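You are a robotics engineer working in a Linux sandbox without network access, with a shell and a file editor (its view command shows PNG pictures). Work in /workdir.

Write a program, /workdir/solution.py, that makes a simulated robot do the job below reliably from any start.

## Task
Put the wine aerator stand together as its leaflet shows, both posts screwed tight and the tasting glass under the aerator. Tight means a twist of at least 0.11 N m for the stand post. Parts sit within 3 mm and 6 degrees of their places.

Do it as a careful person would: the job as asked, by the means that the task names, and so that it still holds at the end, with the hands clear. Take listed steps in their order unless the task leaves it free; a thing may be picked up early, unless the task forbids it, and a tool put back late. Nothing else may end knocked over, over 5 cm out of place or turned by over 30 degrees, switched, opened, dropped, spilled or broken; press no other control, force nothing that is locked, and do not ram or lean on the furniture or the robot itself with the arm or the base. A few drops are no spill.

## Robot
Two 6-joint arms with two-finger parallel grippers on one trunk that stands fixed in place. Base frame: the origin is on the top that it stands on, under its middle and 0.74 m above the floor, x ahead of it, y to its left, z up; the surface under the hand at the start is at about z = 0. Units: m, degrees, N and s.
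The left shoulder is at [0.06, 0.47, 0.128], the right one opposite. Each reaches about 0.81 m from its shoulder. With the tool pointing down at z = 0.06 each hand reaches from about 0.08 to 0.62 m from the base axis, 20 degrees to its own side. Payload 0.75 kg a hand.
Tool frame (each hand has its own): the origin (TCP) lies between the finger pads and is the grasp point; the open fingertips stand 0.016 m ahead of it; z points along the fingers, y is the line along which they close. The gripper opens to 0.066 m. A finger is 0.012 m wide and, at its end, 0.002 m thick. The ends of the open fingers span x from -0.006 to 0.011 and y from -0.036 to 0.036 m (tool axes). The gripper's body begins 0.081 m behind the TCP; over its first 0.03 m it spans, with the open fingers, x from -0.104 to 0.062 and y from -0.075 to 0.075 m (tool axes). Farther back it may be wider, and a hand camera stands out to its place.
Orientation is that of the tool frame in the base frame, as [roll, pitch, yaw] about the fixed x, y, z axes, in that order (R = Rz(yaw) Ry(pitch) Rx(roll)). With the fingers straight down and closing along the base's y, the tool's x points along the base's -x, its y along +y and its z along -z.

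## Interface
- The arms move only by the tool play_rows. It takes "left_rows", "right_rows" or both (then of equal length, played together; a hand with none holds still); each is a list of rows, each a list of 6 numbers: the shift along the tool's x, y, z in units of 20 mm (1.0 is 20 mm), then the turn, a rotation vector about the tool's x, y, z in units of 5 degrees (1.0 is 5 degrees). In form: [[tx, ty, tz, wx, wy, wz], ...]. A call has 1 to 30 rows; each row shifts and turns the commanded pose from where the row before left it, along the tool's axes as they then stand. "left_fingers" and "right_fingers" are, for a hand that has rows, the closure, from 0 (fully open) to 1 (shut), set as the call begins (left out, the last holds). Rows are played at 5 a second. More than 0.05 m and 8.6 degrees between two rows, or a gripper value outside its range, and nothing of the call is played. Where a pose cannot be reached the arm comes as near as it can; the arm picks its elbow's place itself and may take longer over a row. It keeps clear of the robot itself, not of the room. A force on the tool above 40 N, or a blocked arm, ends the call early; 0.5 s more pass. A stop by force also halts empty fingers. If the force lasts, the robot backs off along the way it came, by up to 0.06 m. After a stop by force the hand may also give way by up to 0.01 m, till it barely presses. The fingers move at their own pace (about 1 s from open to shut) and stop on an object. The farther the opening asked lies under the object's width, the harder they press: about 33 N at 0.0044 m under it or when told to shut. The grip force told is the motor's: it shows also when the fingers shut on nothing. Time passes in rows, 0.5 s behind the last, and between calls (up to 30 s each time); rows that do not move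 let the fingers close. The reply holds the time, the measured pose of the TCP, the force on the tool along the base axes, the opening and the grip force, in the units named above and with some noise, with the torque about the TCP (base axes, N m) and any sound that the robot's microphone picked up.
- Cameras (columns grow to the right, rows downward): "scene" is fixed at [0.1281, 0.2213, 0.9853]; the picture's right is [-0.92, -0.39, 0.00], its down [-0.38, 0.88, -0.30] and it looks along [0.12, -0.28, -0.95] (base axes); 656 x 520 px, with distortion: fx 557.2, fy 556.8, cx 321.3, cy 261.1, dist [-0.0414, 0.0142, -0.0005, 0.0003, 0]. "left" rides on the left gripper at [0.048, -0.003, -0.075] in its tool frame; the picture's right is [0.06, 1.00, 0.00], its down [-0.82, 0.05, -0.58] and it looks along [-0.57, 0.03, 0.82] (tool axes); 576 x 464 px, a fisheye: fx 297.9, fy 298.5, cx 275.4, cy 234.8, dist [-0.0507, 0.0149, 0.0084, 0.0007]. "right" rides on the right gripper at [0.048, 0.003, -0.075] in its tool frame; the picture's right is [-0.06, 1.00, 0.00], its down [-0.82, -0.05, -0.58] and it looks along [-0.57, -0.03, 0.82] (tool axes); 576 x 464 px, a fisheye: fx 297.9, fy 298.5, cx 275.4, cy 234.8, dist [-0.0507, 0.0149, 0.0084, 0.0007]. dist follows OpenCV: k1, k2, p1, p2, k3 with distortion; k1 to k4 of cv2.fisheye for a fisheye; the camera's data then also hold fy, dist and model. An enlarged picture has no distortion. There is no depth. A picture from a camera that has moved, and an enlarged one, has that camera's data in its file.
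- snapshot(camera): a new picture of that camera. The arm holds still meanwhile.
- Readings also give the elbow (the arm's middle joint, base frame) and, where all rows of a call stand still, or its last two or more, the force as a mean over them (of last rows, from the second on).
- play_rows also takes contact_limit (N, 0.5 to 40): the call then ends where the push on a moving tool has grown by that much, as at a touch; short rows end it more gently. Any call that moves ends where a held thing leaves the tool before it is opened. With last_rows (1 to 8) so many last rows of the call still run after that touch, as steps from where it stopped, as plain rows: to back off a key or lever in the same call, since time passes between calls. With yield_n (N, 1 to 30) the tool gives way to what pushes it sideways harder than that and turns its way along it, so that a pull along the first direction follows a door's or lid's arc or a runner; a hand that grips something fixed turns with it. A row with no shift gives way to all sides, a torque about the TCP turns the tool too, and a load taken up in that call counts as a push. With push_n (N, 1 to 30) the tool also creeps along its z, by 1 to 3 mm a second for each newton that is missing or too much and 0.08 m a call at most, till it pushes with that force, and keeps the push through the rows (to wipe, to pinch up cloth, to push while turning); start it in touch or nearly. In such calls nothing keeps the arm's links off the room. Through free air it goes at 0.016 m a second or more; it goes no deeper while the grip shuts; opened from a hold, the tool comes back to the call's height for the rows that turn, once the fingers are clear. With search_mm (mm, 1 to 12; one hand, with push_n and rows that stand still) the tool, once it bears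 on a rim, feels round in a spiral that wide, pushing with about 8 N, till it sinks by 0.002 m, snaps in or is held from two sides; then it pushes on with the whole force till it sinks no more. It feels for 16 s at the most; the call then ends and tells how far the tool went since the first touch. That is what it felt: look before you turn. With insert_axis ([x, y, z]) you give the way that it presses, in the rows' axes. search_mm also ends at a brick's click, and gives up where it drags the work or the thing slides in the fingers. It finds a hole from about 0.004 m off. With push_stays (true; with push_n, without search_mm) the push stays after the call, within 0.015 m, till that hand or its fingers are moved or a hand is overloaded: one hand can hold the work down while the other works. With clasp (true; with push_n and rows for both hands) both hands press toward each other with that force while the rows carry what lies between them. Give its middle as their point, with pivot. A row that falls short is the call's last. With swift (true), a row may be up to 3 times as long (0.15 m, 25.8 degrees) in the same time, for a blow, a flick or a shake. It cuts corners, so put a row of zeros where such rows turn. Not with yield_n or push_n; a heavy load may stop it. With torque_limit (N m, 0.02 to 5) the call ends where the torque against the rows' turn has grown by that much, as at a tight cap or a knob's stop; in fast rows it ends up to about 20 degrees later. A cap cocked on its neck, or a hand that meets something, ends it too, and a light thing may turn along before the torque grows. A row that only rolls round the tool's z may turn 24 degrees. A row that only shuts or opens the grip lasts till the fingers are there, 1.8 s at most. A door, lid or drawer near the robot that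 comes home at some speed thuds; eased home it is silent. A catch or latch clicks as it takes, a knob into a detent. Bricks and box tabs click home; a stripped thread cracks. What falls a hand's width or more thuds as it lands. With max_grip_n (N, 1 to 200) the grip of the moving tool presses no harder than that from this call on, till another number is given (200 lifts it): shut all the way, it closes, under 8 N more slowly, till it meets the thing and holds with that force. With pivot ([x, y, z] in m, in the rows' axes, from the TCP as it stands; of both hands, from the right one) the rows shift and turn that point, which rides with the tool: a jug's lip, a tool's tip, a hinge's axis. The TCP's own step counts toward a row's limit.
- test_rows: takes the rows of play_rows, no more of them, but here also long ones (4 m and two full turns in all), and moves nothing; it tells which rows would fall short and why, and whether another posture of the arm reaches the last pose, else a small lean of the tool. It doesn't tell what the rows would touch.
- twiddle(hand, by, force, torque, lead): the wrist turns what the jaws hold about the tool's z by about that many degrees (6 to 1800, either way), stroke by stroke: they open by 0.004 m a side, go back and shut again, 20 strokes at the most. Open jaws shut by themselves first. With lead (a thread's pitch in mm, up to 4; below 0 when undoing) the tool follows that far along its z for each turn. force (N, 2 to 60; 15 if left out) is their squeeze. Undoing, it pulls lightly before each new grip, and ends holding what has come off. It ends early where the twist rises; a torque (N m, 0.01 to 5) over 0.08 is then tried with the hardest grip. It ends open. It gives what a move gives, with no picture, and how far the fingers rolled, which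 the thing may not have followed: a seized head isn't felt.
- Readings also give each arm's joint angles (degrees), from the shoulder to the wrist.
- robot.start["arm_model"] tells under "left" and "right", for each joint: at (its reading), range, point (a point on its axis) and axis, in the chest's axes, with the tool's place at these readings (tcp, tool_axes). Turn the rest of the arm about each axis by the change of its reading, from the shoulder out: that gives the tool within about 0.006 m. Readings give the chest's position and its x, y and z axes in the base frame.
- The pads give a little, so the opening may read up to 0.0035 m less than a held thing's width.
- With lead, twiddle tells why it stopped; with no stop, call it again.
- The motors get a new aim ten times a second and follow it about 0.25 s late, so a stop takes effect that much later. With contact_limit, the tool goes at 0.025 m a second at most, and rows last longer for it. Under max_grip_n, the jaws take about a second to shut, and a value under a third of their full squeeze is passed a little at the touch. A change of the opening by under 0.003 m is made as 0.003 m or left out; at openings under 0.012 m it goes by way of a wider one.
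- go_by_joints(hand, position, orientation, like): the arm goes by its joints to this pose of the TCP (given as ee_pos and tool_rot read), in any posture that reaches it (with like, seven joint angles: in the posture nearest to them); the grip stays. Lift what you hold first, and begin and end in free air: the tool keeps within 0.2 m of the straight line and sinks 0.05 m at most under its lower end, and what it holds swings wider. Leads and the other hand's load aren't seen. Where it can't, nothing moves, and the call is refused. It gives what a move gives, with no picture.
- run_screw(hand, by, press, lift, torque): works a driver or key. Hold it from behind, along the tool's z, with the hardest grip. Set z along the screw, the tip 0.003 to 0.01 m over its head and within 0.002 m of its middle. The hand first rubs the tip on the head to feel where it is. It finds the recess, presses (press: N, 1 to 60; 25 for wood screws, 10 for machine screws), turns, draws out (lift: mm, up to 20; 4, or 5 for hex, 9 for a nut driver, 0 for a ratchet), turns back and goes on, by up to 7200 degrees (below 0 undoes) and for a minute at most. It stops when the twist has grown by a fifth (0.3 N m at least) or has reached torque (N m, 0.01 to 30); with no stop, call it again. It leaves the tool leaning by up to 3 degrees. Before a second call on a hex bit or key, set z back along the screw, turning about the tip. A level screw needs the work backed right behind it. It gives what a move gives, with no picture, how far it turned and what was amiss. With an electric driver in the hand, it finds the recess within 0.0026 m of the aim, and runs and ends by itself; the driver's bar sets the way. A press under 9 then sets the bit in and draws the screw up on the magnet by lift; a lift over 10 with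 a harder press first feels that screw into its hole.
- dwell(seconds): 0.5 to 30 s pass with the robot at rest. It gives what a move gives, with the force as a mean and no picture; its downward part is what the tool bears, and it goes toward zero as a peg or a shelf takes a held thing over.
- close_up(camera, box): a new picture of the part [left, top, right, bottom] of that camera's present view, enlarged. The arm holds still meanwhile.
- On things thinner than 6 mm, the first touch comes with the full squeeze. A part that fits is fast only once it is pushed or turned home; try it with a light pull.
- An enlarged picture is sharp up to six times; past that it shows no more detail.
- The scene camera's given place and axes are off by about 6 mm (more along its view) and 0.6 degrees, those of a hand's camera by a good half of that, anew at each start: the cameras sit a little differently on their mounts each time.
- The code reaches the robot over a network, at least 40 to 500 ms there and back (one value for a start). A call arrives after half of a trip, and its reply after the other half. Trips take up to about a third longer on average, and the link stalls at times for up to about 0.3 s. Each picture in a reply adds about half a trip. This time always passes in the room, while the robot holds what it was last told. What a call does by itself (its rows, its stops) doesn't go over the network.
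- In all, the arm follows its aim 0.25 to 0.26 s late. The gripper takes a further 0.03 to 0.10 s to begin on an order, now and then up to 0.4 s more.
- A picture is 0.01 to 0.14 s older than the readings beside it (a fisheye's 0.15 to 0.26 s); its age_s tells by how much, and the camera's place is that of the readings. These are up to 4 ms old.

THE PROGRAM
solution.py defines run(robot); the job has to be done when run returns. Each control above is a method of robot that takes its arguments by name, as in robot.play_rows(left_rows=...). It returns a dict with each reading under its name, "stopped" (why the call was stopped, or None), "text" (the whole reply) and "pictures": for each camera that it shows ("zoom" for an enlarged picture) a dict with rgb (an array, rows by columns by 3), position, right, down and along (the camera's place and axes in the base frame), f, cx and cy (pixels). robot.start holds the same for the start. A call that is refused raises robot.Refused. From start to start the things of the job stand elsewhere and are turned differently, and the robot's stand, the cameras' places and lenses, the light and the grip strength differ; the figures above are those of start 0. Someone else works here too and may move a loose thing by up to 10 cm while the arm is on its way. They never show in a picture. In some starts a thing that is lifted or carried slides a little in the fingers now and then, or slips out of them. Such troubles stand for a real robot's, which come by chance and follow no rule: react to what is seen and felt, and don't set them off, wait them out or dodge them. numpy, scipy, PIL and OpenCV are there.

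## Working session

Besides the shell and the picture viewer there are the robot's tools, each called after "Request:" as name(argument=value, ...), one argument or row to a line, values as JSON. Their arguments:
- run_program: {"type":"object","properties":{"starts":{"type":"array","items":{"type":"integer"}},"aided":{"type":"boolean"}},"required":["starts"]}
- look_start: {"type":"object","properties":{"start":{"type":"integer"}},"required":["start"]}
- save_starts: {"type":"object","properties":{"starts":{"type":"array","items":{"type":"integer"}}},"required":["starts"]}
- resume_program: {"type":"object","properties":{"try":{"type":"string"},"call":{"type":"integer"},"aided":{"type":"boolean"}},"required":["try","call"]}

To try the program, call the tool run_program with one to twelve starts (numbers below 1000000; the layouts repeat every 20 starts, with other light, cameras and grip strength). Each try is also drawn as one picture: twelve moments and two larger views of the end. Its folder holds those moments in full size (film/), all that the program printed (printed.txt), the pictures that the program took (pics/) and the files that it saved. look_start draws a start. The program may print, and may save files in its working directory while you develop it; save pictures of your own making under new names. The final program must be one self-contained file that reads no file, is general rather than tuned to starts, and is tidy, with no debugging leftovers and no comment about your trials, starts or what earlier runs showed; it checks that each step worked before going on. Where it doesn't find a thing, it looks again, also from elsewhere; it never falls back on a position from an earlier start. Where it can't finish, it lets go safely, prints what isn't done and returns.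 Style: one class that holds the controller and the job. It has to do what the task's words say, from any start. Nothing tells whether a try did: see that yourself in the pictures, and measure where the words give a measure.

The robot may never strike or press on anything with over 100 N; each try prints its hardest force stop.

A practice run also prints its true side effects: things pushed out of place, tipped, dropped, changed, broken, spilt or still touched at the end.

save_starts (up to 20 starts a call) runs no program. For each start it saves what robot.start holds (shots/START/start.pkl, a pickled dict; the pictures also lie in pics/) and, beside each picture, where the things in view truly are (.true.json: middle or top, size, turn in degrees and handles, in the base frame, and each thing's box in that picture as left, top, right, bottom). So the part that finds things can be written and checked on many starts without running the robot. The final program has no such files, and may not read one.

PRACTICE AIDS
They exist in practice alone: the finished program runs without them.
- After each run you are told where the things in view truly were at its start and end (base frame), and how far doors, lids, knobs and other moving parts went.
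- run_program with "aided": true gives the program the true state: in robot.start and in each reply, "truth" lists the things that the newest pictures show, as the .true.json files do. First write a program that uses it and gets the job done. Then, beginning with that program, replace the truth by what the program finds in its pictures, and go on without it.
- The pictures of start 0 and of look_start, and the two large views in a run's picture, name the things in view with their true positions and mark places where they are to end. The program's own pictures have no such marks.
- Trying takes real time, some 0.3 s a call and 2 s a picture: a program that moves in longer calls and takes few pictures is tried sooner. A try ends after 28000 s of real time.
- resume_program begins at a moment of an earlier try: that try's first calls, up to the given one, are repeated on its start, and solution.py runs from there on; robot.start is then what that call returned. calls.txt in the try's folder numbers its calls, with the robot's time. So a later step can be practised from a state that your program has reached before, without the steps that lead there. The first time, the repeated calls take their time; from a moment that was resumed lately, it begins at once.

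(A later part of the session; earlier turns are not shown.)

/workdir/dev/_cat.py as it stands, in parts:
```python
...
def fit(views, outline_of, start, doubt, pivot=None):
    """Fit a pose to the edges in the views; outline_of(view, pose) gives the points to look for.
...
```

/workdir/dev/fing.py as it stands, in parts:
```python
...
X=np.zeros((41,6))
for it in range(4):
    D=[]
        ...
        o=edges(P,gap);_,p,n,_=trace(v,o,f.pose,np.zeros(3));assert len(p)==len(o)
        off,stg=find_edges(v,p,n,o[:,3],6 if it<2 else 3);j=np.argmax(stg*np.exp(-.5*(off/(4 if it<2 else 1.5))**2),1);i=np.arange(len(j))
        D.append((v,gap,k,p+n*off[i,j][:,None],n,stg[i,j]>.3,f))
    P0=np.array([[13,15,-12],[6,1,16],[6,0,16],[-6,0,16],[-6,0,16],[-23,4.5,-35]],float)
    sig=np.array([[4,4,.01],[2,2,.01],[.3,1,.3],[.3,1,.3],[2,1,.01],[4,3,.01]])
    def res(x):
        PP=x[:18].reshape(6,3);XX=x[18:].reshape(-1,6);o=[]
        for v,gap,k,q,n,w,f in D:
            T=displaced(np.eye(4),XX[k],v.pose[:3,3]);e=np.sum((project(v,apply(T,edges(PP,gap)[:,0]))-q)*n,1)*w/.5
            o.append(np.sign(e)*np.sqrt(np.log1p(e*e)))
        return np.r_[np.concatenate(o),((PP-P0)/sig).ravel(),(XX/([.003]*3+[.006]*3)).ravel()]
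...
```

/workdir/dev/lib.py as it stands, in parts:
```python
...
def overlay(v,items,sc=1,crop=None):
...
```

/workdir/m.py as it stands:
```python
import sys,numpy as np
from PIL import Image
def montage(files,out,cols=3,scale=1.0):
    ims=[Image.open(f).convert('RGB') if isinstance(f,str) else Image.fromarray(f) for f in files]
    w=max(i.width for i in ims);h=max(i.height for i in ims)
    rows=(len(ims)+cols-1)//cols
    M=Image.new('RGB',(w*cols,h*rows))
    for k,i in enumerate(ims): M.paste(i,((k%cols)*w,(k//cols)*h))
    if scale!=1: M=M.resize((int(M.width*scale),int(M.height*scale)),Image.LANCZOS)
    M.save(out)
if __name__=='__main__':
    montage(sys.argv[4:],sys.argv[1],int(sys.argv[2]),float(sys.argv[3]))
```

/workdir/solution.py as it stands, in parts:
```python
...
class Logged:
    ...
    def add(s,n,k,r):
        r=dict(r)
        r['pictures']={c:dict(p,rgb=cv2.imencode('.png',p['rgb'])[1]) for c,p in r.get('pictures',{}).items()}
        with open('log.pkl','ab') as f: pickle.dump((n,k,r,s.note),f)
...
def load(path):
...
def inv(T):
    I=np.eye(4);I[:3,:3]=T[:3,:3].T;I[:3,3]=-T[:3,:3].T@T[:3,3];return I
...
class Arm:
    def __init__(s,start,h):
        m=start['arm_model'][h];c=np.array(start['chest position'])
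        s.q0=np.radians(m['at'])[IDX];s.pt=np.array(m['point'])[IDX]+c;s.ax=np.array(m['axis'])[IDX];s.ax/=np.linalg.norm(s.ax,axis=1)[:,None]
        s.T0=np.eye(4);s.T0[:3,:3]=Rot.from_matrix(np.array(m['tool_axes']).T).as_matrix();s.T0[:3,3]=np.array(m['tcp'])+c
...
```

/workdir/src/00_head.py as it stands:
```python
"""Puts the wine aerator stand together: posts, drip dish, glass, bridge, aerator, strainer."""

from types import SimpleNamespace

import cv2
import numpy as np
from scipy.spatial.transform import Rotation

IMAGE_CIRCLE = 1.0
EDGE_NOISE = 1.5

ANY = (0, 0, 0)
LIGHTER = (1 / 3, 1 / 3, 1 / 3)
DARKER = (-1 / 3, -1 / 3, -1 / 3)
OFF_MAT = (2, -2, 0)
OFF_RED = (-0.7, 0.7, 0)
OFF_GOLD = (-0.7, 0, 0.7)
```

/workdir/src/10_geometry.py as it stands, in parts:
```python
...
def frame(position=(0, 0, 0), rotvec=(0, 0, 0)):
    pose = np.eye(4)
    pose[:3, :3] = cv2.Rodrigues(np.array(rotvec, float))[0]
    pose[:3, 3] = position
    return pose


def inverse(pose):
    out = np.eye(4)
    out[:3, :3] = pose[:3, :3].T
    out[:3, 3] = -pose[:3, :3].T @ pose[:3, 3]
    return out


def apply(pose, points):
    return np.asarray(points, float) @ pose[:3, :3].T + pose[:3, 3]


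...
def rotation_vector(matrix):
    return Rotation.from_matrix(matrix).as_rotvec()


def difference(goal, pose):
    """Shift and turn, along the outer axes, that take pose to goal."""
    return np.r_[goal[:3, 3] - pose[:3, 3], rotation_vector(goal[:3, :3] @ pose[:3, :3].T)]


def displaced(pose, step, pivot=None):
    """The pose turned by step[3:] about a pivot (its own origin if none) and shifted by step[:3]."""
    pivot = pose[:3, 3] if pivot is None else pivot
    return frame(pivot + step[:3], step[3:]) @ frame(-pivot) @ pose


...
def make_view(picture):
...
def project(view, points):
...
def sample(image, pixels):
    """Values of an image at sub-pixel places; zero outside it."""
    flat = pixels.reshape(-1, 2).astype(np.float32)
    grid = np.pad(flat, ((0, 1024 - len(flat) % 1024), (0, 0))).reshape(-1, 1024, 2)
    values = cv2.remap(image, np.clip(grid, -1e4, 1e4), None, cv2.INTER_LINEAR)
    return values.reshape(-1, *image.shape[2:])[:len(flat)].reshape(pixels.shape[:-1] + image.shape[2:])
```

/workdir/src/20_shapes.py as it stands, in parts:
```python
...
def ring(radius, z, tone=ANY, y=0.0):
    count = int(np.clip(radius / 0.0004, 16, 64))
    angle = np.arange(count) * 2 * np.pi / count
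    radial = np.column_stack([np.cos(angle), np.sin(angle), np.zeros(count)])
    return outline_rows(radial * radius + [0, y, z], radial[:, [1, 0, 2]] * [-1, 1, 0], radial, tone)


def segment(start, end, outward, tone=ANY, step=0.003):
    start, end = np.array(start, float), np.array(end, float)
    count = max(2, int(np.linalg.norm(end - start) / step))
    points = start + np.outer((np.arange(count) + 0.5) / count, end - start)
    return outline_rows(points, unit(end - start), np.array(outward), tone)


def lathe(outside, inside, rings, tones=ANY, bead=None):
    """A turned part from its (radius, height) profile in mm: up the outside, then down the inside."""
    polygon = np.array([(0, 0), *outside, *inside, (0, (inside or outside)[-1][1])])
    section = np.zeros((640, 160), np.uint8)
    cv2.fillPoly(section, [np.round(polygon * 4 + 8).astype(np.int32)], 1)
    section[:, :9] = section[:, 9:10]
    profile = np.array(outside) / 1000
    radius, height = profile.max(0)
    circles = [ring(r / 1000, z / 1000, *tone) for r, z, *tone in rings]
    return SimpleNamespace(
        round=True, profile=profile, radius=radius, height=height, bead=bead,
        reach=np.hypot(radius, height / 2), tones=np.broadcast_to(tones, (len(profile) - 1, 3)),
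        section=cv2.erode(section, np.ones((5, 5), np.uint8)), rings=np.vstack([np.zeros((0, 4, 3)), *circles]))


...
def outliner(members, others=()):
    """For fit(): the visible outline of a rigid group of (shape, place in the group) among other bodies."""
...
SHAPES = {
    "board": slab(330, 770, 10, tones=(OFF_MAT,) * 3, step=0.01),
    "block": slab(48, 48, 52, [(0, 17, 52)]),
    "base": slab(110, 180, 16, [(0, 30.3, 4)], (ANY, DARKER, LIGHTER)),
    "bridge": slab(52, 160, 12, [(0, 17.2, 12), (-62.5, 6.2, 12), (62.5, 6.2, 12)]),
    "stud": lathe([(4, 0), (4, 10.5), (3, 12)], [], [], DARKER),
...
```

View /workdir/v/a.png

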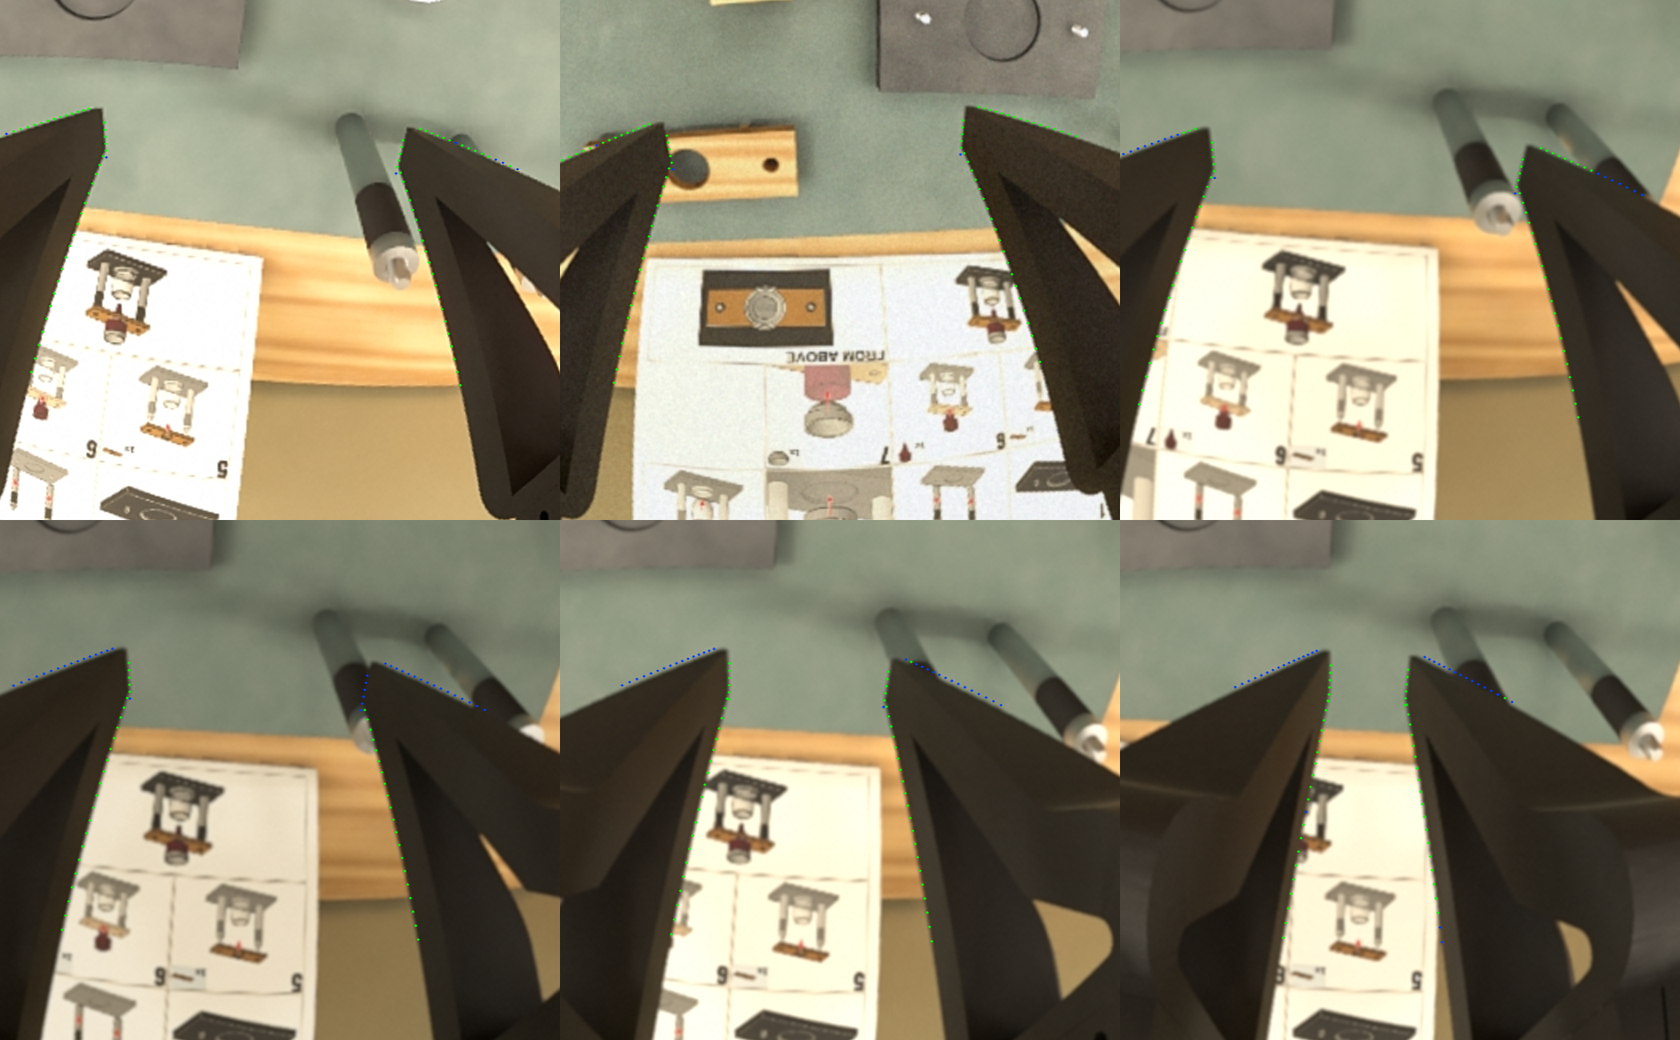

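```bash
cd /workdir; sed -i 's/^P=np.array(\[\[13,15,-12\].*/P=np.array([[12,17,-12],[6.5,2,16],[6,0,16],[-6,0,16],[-1.9,0,16],[-20.4,5.2,-35]],float)/; s/P0=np.array(\[\[13,15,-12\],\[6,1,16\],\[6,0,16\],\[-6,0,16\],\[-6,0,16\],\[-23,4.5,-35\]\]/P0=np.array([[13,15,-12],[6,1,16],[6,0,16],[-6,0,16],[-2,0,16],[-21,4.5,-35]]/; s/range(4):$/range(7):/; s/6 if it<2 else 3/7 if it<5 else 3/; s/(4 if it<2 else 1.5)/(5 if it<5 else 1.5)/; s/o.append(np.sign(e)\*np.sqrt(np.log1p(e\*e)))/o.append(np.sign(e)*np.sqrt(np.log1p(e*e))*(4 if k==40 else 1))/' dev/fing.py; python3 dev/fing.py | tail -9
```

```text
[ 13.5   11.52 -12.     7.97  -1.07  16.     5.48 -27.37  17.07  -6.18   5.74  17.21   1.9   -0.66  16.   -16.95   4.5  -35.  ] 1.0239720245300616 0.659655506492899
[ 14.89  14.27 -12.     9.57   0.95  16.     3.67  -8.46  15.05  -4.44   6.4   17.15   0.49  -0.09  16.   -18.01   5.01 -35.  ] 0.5023061584289197 0.6382138016310099
[ 14.01  14.73 -12.     8.67   1.81  16.     5.41  -2.91  16.    -5.8    0.93  15.97  -0.59  -0.09  16.   -19.33   5.15 -35.  ] 0.4590535310745913 0.7314959595171612
[ 13.58  15.27 -12.     8.27   2.31  16.     5.91  -2.2   16.6   -5.97   1.36  14.78  -1.69   0.03  16.   -20.4    5.25 -35.  ] 0.3320849562570461 0.7266295462066963
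[ 13.35  15.52 -12.     8.05   2.53  16.     5.93  -1.26  16.3   -5.85   0.81  14.93  -2.14   0.07  16.   -20.91   5.32 -35.  ] 0.375216282319463 0.7752896627288351
mean [ 0.36  0.89 -1.28  0.76 -0.35  0.21] std [2.74 1.74 3.06 3.6  3.18 4.73]
3 [-1.4  -3.1   0.03] [ 0.05 -0.03 -0.09] [-1.35 -1.96 -1.97] [0.11 0.   0.22]
7 [ 6.02  0.35 -2.38] [ 0.01  0.17 -0.08] [-1.44 -1.96  0.93] [-0.37  0.1   0.63]
13 [ 5.11  1.91 -3.9 ] [-0.18  0.05 -0.36] [-0.49  0.82 -4.22] [-0.25  0.31  0.47]
```

View /workdir/v/a.png

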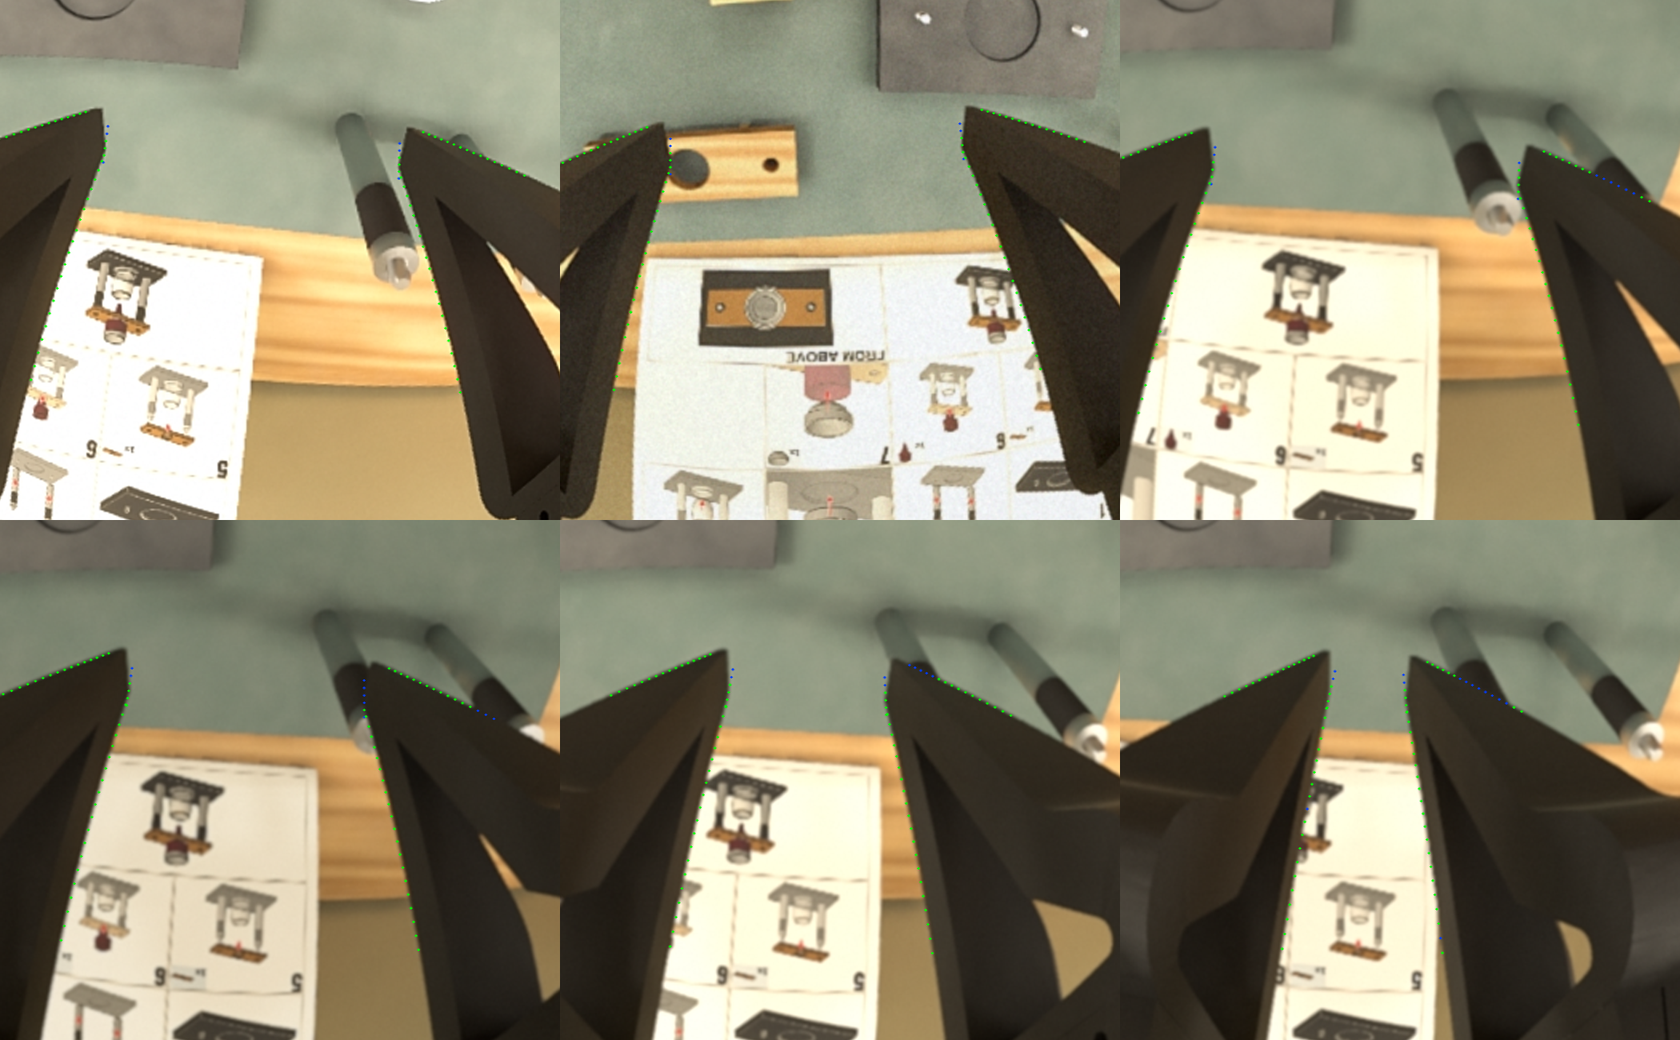

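```bash
cd /workdir; python3 - <<'E'
s=open('dev/fing.py').read()
import re
s=re.sub(r"\nP=np.array\(.*","\nP=np.array([[13.4,15.5,-12],[8,2.5,16],[8,0,16],[-2,0,16],[-2,0,16],[-20.7,5.2,-35]],float)",s)
s=re.sub(r"P0=np.array\(.*","P0=np.array([[13.4,15.5,-12],[8,2.5,16],[8,0,16],[-2,0,16],[-2,0,16],[-20.7,5.2,-35]],float)",s)
s=s.replace("[.3,1,.3],[.3,1,.3]","[.01,.5,.01],[.01,.5,.01]").replace("7 if it<5 else 3","3").replace("(5 if it<5 else 1.5)","1.2").replace("range(7):","range(4):").replace("stg[i,j]>.3,f","(stg[i,j]>.3)&(abs(off[i,j])<1.5),f")
open('dev/fing.py','w').write(s)
E
python3 dev/fing.py | tail -7
```

```text
[ 13.93  14.93 -12.     8.58   2.12  16.     8.    -0.07  16.    -2.    -0.08  16.    -1.29   0.01  16.   -20.1    5.26 -35.  ] 0.29901942136560744 0.8431622401752107
[ 13.93  14.91 -12.     8.58   2.12  16.     8.    -0.07  16.    -2.    -0.08  16.    -1.28   0.01  16.   -20.1    5.26 -35.  ] 0.30068773721330916 0.8432561014076231
[ 13.93  14.91 -12.     8.57   2.13  16.     8.    -0.07  16.    -2.    -0.08  16.    -1.28   0.01  16.   -20.11   5.26 -35.  ] 0.30173075884170175 0.8432180259431349
mean [-0.24  0.89 -0.69  0.72 -0.38  0.23] std [2.73 1.75 3.06 3.82 3.11 4.83]
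3 [-0.77 -3.16 -0.44] [ 0.02 -0.06 -0.1 ] [-0.72 -1.94 -2.43] [ 0.13 -0.04  0.22]
7 [ 6.58  0.34 -3.15] [ 0.    0.22 -0.08] [-0.85 -1.96  0.32] [-0.38  0.11  0.64]
13 [ 5.71  1.9  -4.52] [-0.2   0.05 -0.36] [ 0.16  0.82 -4.64] [-0.25  0.25  0.48]
```

```bash
cd /workdir; python3 dev/t6.py; python3 -c "
import cv2;im=cv2.imread('v/a.png');cv2.imwrite('v/a.png',im[:,im.shape[1]//2:])"
```

```text
[59.   26.66 69.69 -0.07 82.68 58.76] [0.   7.11 3.43 0.09 0.06 0.  ]
[[-0.18 -0.64  0.59 -0.31 -0.01 -0.24]
 [-0.17 -0.61  0.6  -0.31 -0.06 -0.23]
 [-0.16 -0.58  0.52 -0.31 -0.01 -0.22]
 [-0.02 -0.56  0.52 -0.38  0.07 -0.41]
 [-0.02 -0.54  0.49 -0.38  0.08 -0.31]
 [ 0.06  0.76 -0.06 -0.03 -0.26  0.07]
 [ 0.07  0.73 -0.03 -0.03 -0.26  0.07]
 [ 0.01  0.72  0.06  0.07 -0.25  0.09]
 [ 0.    0.7   0.08  0.07 -0.25  0.09]
 [ 0.08 -0.42  0.47 -0.28  0.03 -0.19]
 [ 0.07 -0.42  0.46 -0.22 -0.06 -0.21]]
[ 65.42 -31.97 137.82 -13.62  51.69  32.17] [0.   1.45 3.58 0.15 0.3  0.  ]
[[-0.2  -0.9   1.01 -0.43 -0.49  0.02]
 [-0.13 -0.93  1.01 -0.53 -0.54  0.14]
 [-0.12 -0.91  0.99 -0.53 -0.52  0.15]
 [ 0.2  -1.07  1.04 -0.75 -0.16  0.56]
 [ 0.19 -1.04  1.02 -0.75 -0.17  0.54]
 [ 0.33 -0.47  0.2  -0.18 -0.22  0.27]
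 [ 0.3  -0.5   0.26 -0.17 -0.25  0.25]
 [ 0.36 -0.57  0.08 -0.27 -0.09  0.49]
 [ 0.44 -0.56  0.12 -0.43 -0.06  0.67]
 [ 0.06 -0.89  0.88 -0.75 -0.21  0.43]
 [ 0.06 -0.85  0.82 -0.74 -0.19  0.42]]
```

View /workdir/v/a.png

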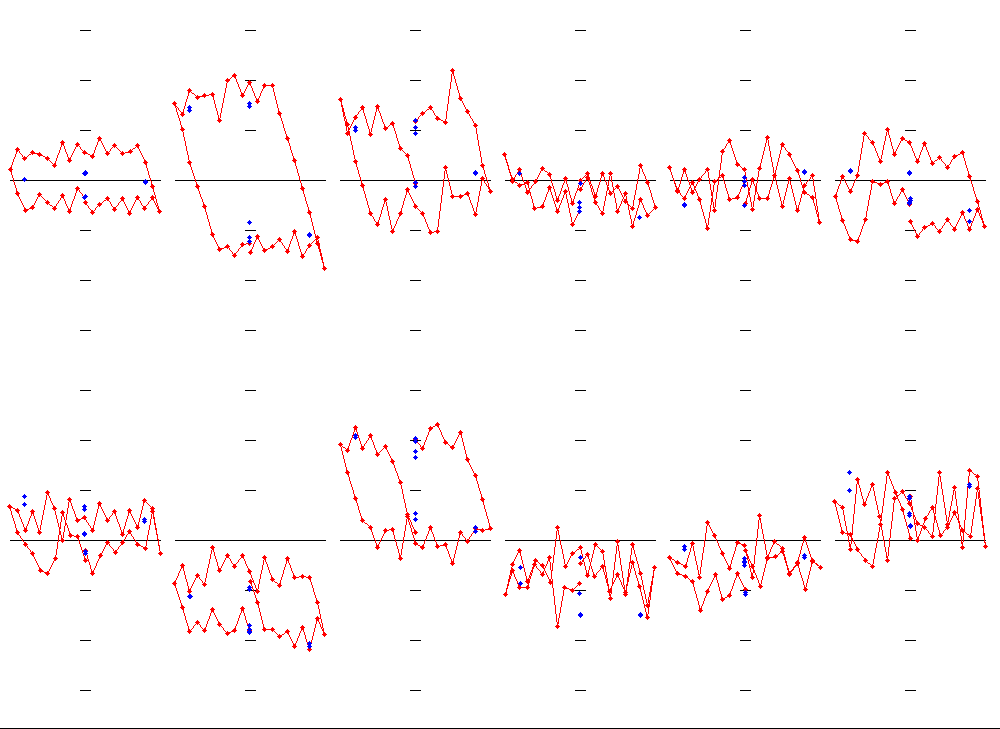

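```bash
cd /workdir
cat > src/40_arms.py <<'E'


# ---------------------------------------------------------------- arms (joint angles in radians)

def forward(shoulder, joints):
    """Tool poses, elbows and wrists for joint angles."""
    upper = Rotation.from_euler("ZY", joints[..., :2])
    fore = Rotation.from_euler("ZY", np.stack([joints[..., 0], joints[..., 1] + joints[..., 2]], -1))
    elbow = shoulder + upper.apply(UPPER_ARM)
    wrist = elbow + fore.apply((0, 0, FOREARM))
    pose = np.zeros(joints.shape[:-1] + (4, 4))
    pose[..., :3, :3] = (fore * Rotation.from_euler("ZYZ", joints[..., 3:])).as_matrix()
    pose[..., :3, 3] = wrist + HAND * pose[..., :3, 2]
    pose[..., 3, 3] = 1
    return pose, elbow, wrist


def backward(shoulder, pose):
    """Elbow-up joint angles for tool poses; the elbow comes out straight where they are too far."""
    x, y, z = np.moveaxis(pose[..., :3, 3] - HAND * pose[..., :3, 2] - shoulder, -1, 0)
    span, upper, crank = np.sqrt(x * x + y * y + z * z), np.linalg.norm(UPPER_ARM), np.arctan2(*UPPER_ARM[::2])
    inner = np.arccos(np.clip((upper ** 2 + span ** 2 - FOREARM ** 2) / (2 * upper * span), -1, 1))
    bend = np.arccos(np.clip((span ** 2 - upper ** 2 - FOREARM ** 2) / (2 * upper * FOREARM), -1, 1))
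    waist, pitch = np.arctan2(y, x), np.arctan2(np.hypot(x, y), z) - inner
    fore = Rotation.from_euler("ZY", np.stack([waist, pitch + bend], -1)).as_matrix()
    rest = np.swapaxes(fore, -1, -2) @ pose[..., :3, :3]
    return np.stack([waist, pitch - crank, bend + crank, np.arctan2(rest[..., 1, 2], rest[..., 0, 2]),
                     np.arccos(np.clip(rest[..., 2, 2], -1, 1)), np.arctan2(rest[..., 2, 1], -rest[..., 2, 0])], -1)


def in_range(joints):
    return np.all((joints > JOINT_RANGE[0]) & (joints < JOINT_RANGE[1]), -1)


def leverage(joints):
    """How hard gravity pulls on each joint; about 1 with its links level."""
    _, lift, elbow, twist, pitch, _ = np.moveaxis(joints, -1, 0)
    fore = lift + elbow
    hand = np.sin(fore) * np.cos(pitch) + np.cos(fore) * np.sin(pitch) * np.cos(twist)
    pull = np.zeros(joints.shape)
    pull[..., 1] = 0.6 * np.sin(lift + 0.2) + 0.35 * np.sin(fore) + 0.07 * hand
    pull[..., 2] = 0.85 * np.sin(fore) + 0.15 * hand
    pull[..., 3] = -np.sin(fore) * np.sin(pitch) * np.sin(twist)
    pull[..., 4] = np.sin(fore) * np.cos(pitch) * np.cos(twist) + np.cos(fore) * np.sin(pitch)
    return pull


def friction_band(joints):
    """How far each joint's command has to lead before the joint follows."""
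    return FRICTION + LOADED_FRICTION * np.abs(leverage(joints))


def read_pose(reply, side):
    pose = frame(reply[f"{side}_ee_pos"])
    pose[:3, :3] = Rotation.from_euler("xyz", reply[f"{side}_tool_rot"], degrees=True).as_matrix()
    return pose


def make_arm(side, start):
    """An arm's state. Its errors: place of its stand, joint offsets, sag, camera mount and local drift."""
    model = start["arm_model"][side]
    shoulder = np.add(start["chest position"], (*model["point"][0][:2], 0))
    pose = read_pose(start, side)
    return SimpleNamespace(
        side=side, shoulder=shoulder, joints=backward(shoulder, pose), slack=np.zeros(6),
        gap=start[f"{side}_finger_gap"], mount=inverse(pose) @ make_view(start["pictures"][side]).pose,
        errors=np.zeros(ERROR_SIZES.shape), covariance=np.diag(ERROR_SIZES.ravel() ** 2),
        seen_from=pose, held=None, grip=None)


def true_tool(arm, joints, errors=None):
    """Where the tool really is at these joint readings."""
    stand, offsets, sag, _, drift = arm.errors if errors is None else errors
    pose = forward(arm.shoulder, joints + offsets + sag * leverage(joints))[0]
    return displaced(np.eye(4), stand, arm.shoulder) @ pose @ frame(drift[:3], drift[3:])


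def true_mount(arm, errors=None):
    return displaced(arm.mount, (arm.errors if errors is None else errors)[3])


def true_camera(arm, joints, errors=None):
    return true_tool(arm, joints, errors) @ true_mount(arm, errors)


def joints_for(arm, poses):
    """The joint readings at which the tool really is at these poses."""
    stand, offsets, sag, _, drift = arm.errors
    joints = backward(arm.shoulder, inverse(displaced(np.eye(4), stand, arm.shoulder)) @ poses
                      @ inverse(frame(drift[:3], drift[3:])))
    return np.where(joints[..., 2:3] > JOINT_RANGE[0, 2] - 0.1,
                    joints - offsets - sag * leverage(joints - offsets), 0.0)


def sensitivity(arm, predict):
    """How the pose predict(errors) moves with each of the arm's errors."""
    pose = predict(arm.errors)
    nudges = 1e-6 * np.eye(arm.errors.size).reshape(-1, *arm.errors.shape)
    return np.column_stack([difference(predict(arm.errors + nudge), pose) for nudge in nudges]) / 1e-6


def learn(arm, predict, measured, information):
    """Iterated Kalman update of the arm's errors from a measurement of the pose predict(errors)."""
    prior = arm.errors
    for _ in range(3):
        slope = sensitivity(arm, predict)
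        covariance = np.linalg.inv(np.linalg.inv(arm.covariance) + slope.T @ information @ slope)
        surprise = difference(measured, predict(arm.errors)) + slope @ (arm.errors - prior).ravel()
        arm.errors = prior + (covariance @ slope.T @ information @ surprise).reshape(prior.shape)
    arm.covariance = (covariance + covariance.T) / 2


def forget_drift(arm):
    """The local drift fades as the tool leaves the place where it was measured."""
    pose = forward(arm.shoulder, arm.joints)[0]
    moved = np.linalg.norm(difference(pose, arm.seen_from) * [1, 1, 1, 0.2, 0.2, 0.2])
    keep = np.ones(arm.errors.shape)
    keep[4] = np.exp(-(moved + 0.01) / 0.15)
    arm.errors, arm.seen_from = arm.errors * keep, pose
    arm.covariance = arm.covariance * np.outer(keep, keep) + np.diag((ERROR_SIZES ** 2 * (1 - keep ** 2)).ravel())


def rows_along(poses):
    """Rows for play_rows that lead through the poses."""
    steps = [inverse(before) @ after for before, after in zip(poses, poses[1:])]
    return [[*map(float, step[:3, 3] / 0.02), *map(float, np.degrees(rotation_vector(step[:3, :3])) / 5)]
            for step in steps]


# ---------------------------------------------------------------- the gripper's form

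def on_fingers(points, gap):
    """Points of one finger (mm, y counted from its pad) on both fingers, in the tool frame."""
    points = np.asarray(points) / 1000 + (0, gap / 2, 0)
    return points, points * (1, -1, 1)


def finger_outline(gap):
    rows = []
    for side, corners in zip((1, -1), on_fingers(FINGER_EDGES, gap)):
        outwards = (1, 0, 0), (0, -side, 0), (0, -side, 0)
        rows += [segment(*ends, outward, LIGHTER, 0.0015)[1:-1] for ends, outward in zip(corners, outwards)]
    return np.vstack(rows)


def finger_points(gap):
    sections = [np.array([np.interp(z, FINGER_SECTIONS[:, 0], column) for column in FINGER_SECTIONS.T])
                for z in np.linspace(-74, 16, 13)]
    return on_fingers([(x, y, z) for z, back, front, inner, outer in sections
                       for x in (back, (back + front) / 2, front) for y in (inner, outer)], gap)


def mask_fingers(view, mount, gap):
    """Marks what the fingers cover in a hand camera's view as unusable."""
    local = SimpleNamespace(**{**vars(view), "pose": mount})
    for side, (upper, tip, inner) in zip((1, -1), on_fingers(FINGER_EDGES, gap)):
        corners = [(0.035, side * 0.3, -0.04), upper[0] + (0.008, side * 0.02, 0), upper[0], upper[1], *tip, inner[1],
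                   inner[1] + 0.8 * (inner[1] - inner[0]), (-0.3, side * gap, -0.2), (-0.1, side * 0.3, -0.15)]
        border = np.vstack([np.linspace(a, b, 12) for a, b in zip(corners, corners[1:] + corners[:1])])
        polygon = [np.round(project(local, border)).astype(np.int32)]
        cv2.fillPoly(view.usable, polygon, 0)
        cv2.polylines(view.usable, polygon, True, 0, 5)


def box_points(low, high, step=14):
    axes = [np.linspace(a, b, int((b - a) / step) + 2) for a, b in zip(low, high)]
    grid = np.stack(np.meshgrid(*axes), -1).reshape(-1, 3)
    return grid[np.any((grid == low) | (grid == high), 1)] / 1000


GRIPPER_BODY = np.vstack([box_points(low, high) for low, high in GRIPPER_BOXES])


# ---------------------------------------------------------------- room to move

def distance_to(shape, points):
    """Distance from points in a shape's frame to its hull."""
    if shape.round:
        cells = np.stack([np.hypot(points[..., 0], points[..., 1]), points[..., 2] + FAR], -1) * 1000
        return FAR - sample(shape.nearness, cells)
    over = np.abs(points - (0, 0, shape.height / 2)) - (*shape.half, shape.height / 2)
    return np.linalg.norm(np.maximum(over, 0), axis=-1) + np.minimum(over.max(-1), 0)


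def room(tools, points, bodies):
    """For each tool pose, the least distance between its points and the bodies, given as (shape, pose)."""
    least = np.full(len(tools), FAR)
    middle = (points.min(0) + points.max(0)) / 2
    size = np.linalg.norm(points - middle, axis=1).max()
    for shape, pose in bodies:
        local = inverse(pose) @ tools
        centres = local[:, :3, :3] @ middle + local[:, :3, 3]
        near = np.linalg.norm(centres - (0, 0, shape.height / 2), axis=1) < size + shape.reach + FAR / 2
        if near.any():
            placed = points @ np.swapaxes(local[near, :3, :3], 1, 2) + local[near, None, :3, 3]
            least[near] = np.minimum(least[near], distance_to(shape, placed).min(1))
    return least


def link_points(arm, joints):
    _, elbow, wrist = forward(arm.shoulder, joints)
    return np.moveaxis(np.linspace(elbow, wrist, 9), 0, -2)


def surface_points(shape):
    if not shape.round:
        return box_points(np.r_[-shape.half, 0] * 1000, np.r_[shape.half, shape.height] * 1000)
    heights = np.linspace(0, shape.height, int(shape.height / 0.01) + 2)
    return np.vstack([ring(np.interp(z, *shape.profile.T[::-1]), z)[::3, 0] for z in heights])
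E
python3 - <<'E'
s=open('/workdir/src/00_head.py').read()
s=s.replace('''IMAGE_CIRCLE = 1.0
''','''UPPER_ARM, FOREARM, HAND = np.array([0.0595, 0, 0.3]), 0.3, 0.1997
JOINT_RANGE = np.radians([[-150, -95, 33, -100, 15, -165], [150, 66, 165, 100, 120, 165]])
FRICTION = np.radians([0.15, 0.25, 0.25, 0.05, 0.1, 0.15])
LOADED_FRICTION = np.radians([0, 0.55, 0.2, 0, 0, 0])
ERROR_SIZES = np.array([
    [0.012, 0.012, 0.002, 0.004, 0.004, 0.001],
    [0.015, 0.01, 0.01, 0.04, 0.04, 0.04],
    [1e-5, 0.012, 0.012, 0.01, 0.01, 1e-5],
    [0.003, 0.003, 0.003, 0.005, 0.005, 0.005],
    [0.0007, 0.0007, 0.0007, 0.003, 0.003, 0.003]])

FINGER_EDGES = np.array([[(13.9, 14.9, -12), (8.6, 2.1, 16)], [(8.6, 0, 16), (-1.3, 0, 16)],
                         [(-1.3, 0, 16), (-20.1, 5.3, -35)]])
FINGER_SECTIONS = np.array([(-74, -31, 25, 8, 27), (-58, -31, 25, 7, 27), (-38, -21, 21, 5, 27), (16, -2, 9, 0, 2)])
GRIPPER_BOXES = np.array([[(-20, -75, -99), (20, 75, -74)], [(-34, -36, -170), (31, 36, -91)],
                          [(38, -10, -100), (62, 10, -73)], [(-118, -24, -135), (-88, 24, -96)],
                          [(-88, -24, -150), (-45, 24, -104)]])
LINK_RADIUS = 0.04
FAR = 0.06

IMAGE_CIRCLE = 1.0
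''')
open('/workdir/src/00_head.py','w').write(s)
s=open('/workdir/src/20_shapes.py').read()
s=s.replace('''    profile = np.array(outside) / 1000
''','''    space = np.ones((int(outside[-1][1] + 2000 * FAR), int(max(outside)[0] + 1000 * FAR)), np.uint8)
    cv2.fillPoly(space, [np.round(np.add([(0, 0), *outside, (0, outside[-1][1])], (0, 1000 * FAR))).astype(np.int32)], 0)
    nearness = np.maximum(FAR - cv2.distanceTransform(space, cv2.DIST_L2, cv2.DIST_MASK_PRECISE) / 1000, 0)
    profile = np.array(outside) / 1000
''').replace("height=height, bead=bead,","height=height, bead=bead, nearness=nearness,")
open('/workdir/src/20_shapes.py','w').write(s)
s=open('/workdir/src/10_geometry.py').read()
s=s.replace('''    grid = np.pad(flat, ((0, 1024 - len(flat) % 1024), (0, 0))).reshape(-1, 1024, 2)''','''    width = 64 + len(flat) // 10000
    grid = np.pad(flat, ((0, width - len(flat) % width), (0, 0))).reshape(-1, width, 2)''')
open('/workdir/src/10_geometry.py','w').write(s)
E
cat > dev/cal.py <<'E'
exec(open('/workdir/dev/lib.py').read())
def fixtures(c,withblock=False):
    m=[(SHAPES['board'],frame((c[0]+.02,c[1],0))),(SHAPES['base'],frame((c[0],c[1],.01)))]
    return m
def fingers(arm,view):
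    local=SimpleNamespace(**{**vars(view),'pose':true_mount(arm)})
    f=fit([local],lambda v,T:finger_outline(arm.gap),np.eye(4),np.diag(ERROR_SIZES[3]),local.pose[:3,3])
    if f.score>.5: learn(arm,lambda e:true_mount(arm,e),inverse(f.pose)@local.pose,f.information)
    return f
def localise(arm,view,members):
    forget_drift(arm)
    pr=lambda e:true_camera(arm,arm.joints,e)
    view.pose=pr(arm.errors);p0=view.pose
    mask_fingers(view,true_mount(arm),arm.gap)
    J=sensitivity(arm,pr)
    f=fit([view],outliner(members),np.eye(4),np.linalg.cholesky(J@arm.covariance@J.T),view.pose[:3,3])
    if f.score>.35: learn(arm,pr,inverse(f.pose)@view.pose,f.information)
    view.pose=pr(arm.errors)
    return f,difference(view.pose@inverse(true_mount(arm)),p0@inverse(true_mount(arm)))
if __name__=='__main__':
  for st in (3,7,13):
    L=load(f'runs/005_start{st}/log.pkl');S=L[0][2];arms={h:make_arm(h,S) for h in('left','right')};ims=[]
    mem=fixtures((.324,0))
    for h in arms:
        v=make_view(S['pictures'][h]);print(h,'fingers',fingers(arms[h],v).score,arms[h].errors[3]*1e3)
        f,d=localise(arms[h],v,mem);print('   ',f.score,f.count,d[:3]*1e3,np.degrees(d[3:]))
    for i,e in enumerate(L):
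        if e[0]!='snapshot':continue
        h=e[1]['camera'];a=arms[h];a.joints=backward(a.shoulder,read_pose(L[i-1][2],h));v=make_view(e[2]['pictures'][h])
        t=time.time();f,d=localise(a,v,mem)
        if st==7: print(h,'%.2f'%f.score,f.count,d[:3]*1e3,np.degrees(d[3:]),'%.2f'%(time.time()-t))
        v.rgb=v.rgb*(.5+.5*v.usable[...,None]);ims.append(overlay(v,[(outliner(mem),np.eye(4))]))
    for a in arms.values(): print(a.errors*1e3)
    if st==7: montage(ims[:36:6],'v/a.png',3)
E
python3 dev/cal.py
```

```text
left fingers 0.8714259292933739 [-0.8  -3.01 -0.63  1.05 -0.34 -0.5 ]
    0.485381134494011 298 [-3.79 -9.48  3.13] [-2.79 -3.03  3.38]
right fingers 0.8616301556886231 [-0.7  -2.25 -2.53  0.13 -0.57  1.74]
    0.523110967159524 362 [-3.45 -1.26  2.26] [1.65 1.6  0.54]
[[-13.26  -0.48  -0.45  -1.05   1.13  -0.03]
 [ -5.85  -3.29  -3.4   18.19 -61.91 -66.66]
 [  0.     0.79  -2.     1.02  -1.01   0.  ]
 [ -0.65  -2.86  -0.48   2.4   -2.56   0.09]
 [ -0.01   0.15   0.07  -0.75   0.04  -0.41]]
[[  1.67  -2.71   0.02  -0.8   -2.23  -0.05]
 [-11.89  -4.56   1.72  45.3    1.33 -12.97]
 [  0.    -3.07   2.33   0.18  -1.06   0.  ]
 [ -0.61  -2.27  -2.44  -0.16  -1.97   1.77]
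 [ -0.19  -0.01   0.18   0.42  -0.58   0.48]]
left fingers 0.8085205871055999 [ 6.76  0.4  -3.    0.25  0.98 -0.66]
    0.4760846126751612 285 [2.17 6.75 1.41] [ 2.83 -0.58  2.26]
right fingers 0.8605931747179453 [-0.67 -2.11  0.33 -4.82  0.08  7.64]
    0.5397825840489692 355 [-1.4   1.87  1.57] [ 0.34 -1.11 -2.22]
left 0.52 300 [ 1.05  0.25 -0.43] [ 0.07 -0.11  0.03] 0.05
left 0.49 231 [ 0.13 -0.01  0.07] [ 0.04  0.01 -0.02] 0.05
left 0.49 248 [-0.07 -0.24 -0.11] [-0.01  0.05  0.02] 0.05
left 0.66 373 [ 0.52  0.38 -0.57] [0.11 0.1  0.09] 0.06
left 0.60 364 [ 0.3   0.2  -0.03] [ 0.12 -0.04  0.02] 0.06
left 0.68 140 [ 0.81  0.27 -0.25] [ 0.1  -0.04  0.06] 0.05
left 0.55 482 [-0.01 -0.2  -0.37] [0.07 0.04 0.07] 0.06
left 0.59 289 [ 0.03 -0.33  0.49] [-0.05 -0.1  -0.02] 0.05
left 0.53 275 [-0.27 -0.17 -0.55] [0.06 0.12 0.04] 0.05
left 0.55 379 [ 0.1  -0.16 -0.18] [-0.03  0.    0.03] 0.05
left 0.51 286 [-0.02  0.08 -0.35] [-0.03  0.01  0.03] 0.05
left 0.46 278 [ 0.12 -0.13  0.3 ] [ 0.05 -0.01  0.06] 0.05
left 0.53 286 [-0.06 -0.06  0.01] [-0.06  0.   -0.01] 0.05
left 0.47 227 [ 0.1  -0.07  0.3 ] [ 0.02 -0.03 -0.  ] 0.04
left 0.54 332 [ 0.17 -0.25 -0.48] [-0.02  0.06  0.03] 0.05
left 0.46 213 [ 0.26 -0.07 -0.08] [-0.02  0.01  0.02] 0.04
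left 0.49 230 [0.03 0.01 0.17] [ 0.04 -0.01  0.  ] 0.04
left 0.72 316 [0.21 0.06 0.14] [ 0.02 -0.06 -0.03] 0.05
right 0.55 298 [ 0.26 -0.24 -0.15] [-0.07 -0.11 -0.01] 0.05
right 0.47 231 [-0.06  0.02 -0.16] [ 0.    0.01 -0.02] 0.05
right 0.47 229 [ 0.35  0.05 -0.14] [-0.01  0.02 -0.01] 0.04
right 0.66 394 [-0.24  0.05 -0.37] [-0.07  0.13 -0.03] 0.06
right 0.62 368 [ 0.41 -0.34  0.07] [-0.12 -0.15 -0.02] 0.05
right 0.69 157 [ 0.39 -0.16 -0.31] [-0.05 -0.01 -0.05] 0.05
right 0.58 545 [-0.55 -0.04 -0.09] [-0.05  0.1   0.06] 0.06
right 0.60 255 [0.33 0.24 0.12] [ 0.04 -0.08 -0.02] 0.05
right 0.53 267 [-0.31  0.09 -0.38] [ 0.01  0.1  -0.02] 0.05
right 0.58 378 [0.02 0.02 0.14] [ 0.08 -0.01 -0.01] 0.06
right 0.52 283 [-0.03 -0.23  0.11] [ 0.01 -0.02 -0.  ] 0.05
right 0.44 293 [-0.06 -0.33 -0.07] [-0.05  0.    0.03] 0.05
right 0.52 285 [ 0.07 -0.09  0.12] [-0.02 -0.03 -0.01] 0.05
right 0.48 209 [-0.05  0.08  0.02] [ 0.    0.02 -0.01] 0.04
right 0.48 226 [ 0.35  0.11 -0.31] [ 0.01  0.04 -0.01] 0.05
right 0.48 195 [ 0.28 -0.15 -0.04] [-0.01 -0.   -0.02] 0.04
right 0.47 224 [-0.07  0.11  0.03] [0.01 0.02 0.01] 0.04
right 0.68 358 [ 0.33 -0.02 -0.01] [-0.01 -0.06 -0.04] 0.05
[[  7.61  -1.01  -0.13   1.31  -1.45  -0.07]
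 [-14.97  -1.98   0.97  37.68  38.03 -46.58]
 [  0.    -1.73   1.89   2.53   0.13   0.  ]
 [  6.77   0.58  -3.01   1.99   0.79   0.08]
 [ -0.15   0.03  -0.07  -0.3   -0.91   0.39]]
[[ -2.41   0.5   -0.18  -1.27  -1.33   0.02]
 [  5.33  -1.79  -0.3  -11.93  -9.01  44.24]
 [  0.    -0.93  -1.61   1.68  -0.62   0.  ]
 [ -0.6   -2.42   0.4   -8.29  -1.03   6.62]
 [ -0.22   0.     0.05   0.07  -0.86   0.59]]
left fingers 0.8550062911408587 [ 5.76  2.42 -4.52  0.08  0.31 -2.33]
    0.4297765980491097 298 [0.77 1.33 1.33] [ 1.23 -0.94  0.44]
right fingers 0.8642612001975162 [ 0.47  0.62 -4.41 -3.51 -0.13  5.3 ]
    0.5510024236623009 311 [ 0.32 -4.05  0.11] [-1.11  1.42  1.61]
[[  1.97  -1.23   0.2    0.77  -0.66  -0.04]
 [ -9.08  -0.8   -0.34  25.5   10.84 -11.07]
 [  0.    -1.32   0.86   2.08   0.23   0.  ]
 [  5.87   2.37  -4.39  -0.56  -1.5   -2.47]
 [ -0.2    0.06   0.05  -0.49  -0.75  -0.32]]
[[  5.46   0.49   0.46  -2.16  -3.77  -0.  ]
 [ -0.06   1.58   0.82   0.16  31.52 -29.72]
 [  0.     2.23   0.45  -1.74  -1.23   0.  ]
 [  0.3    0.38  -4.6   -6.14   2.49   4.33]
 [ -0.1    0.15   0.09  -0.41  -0.42   0.29]]
```

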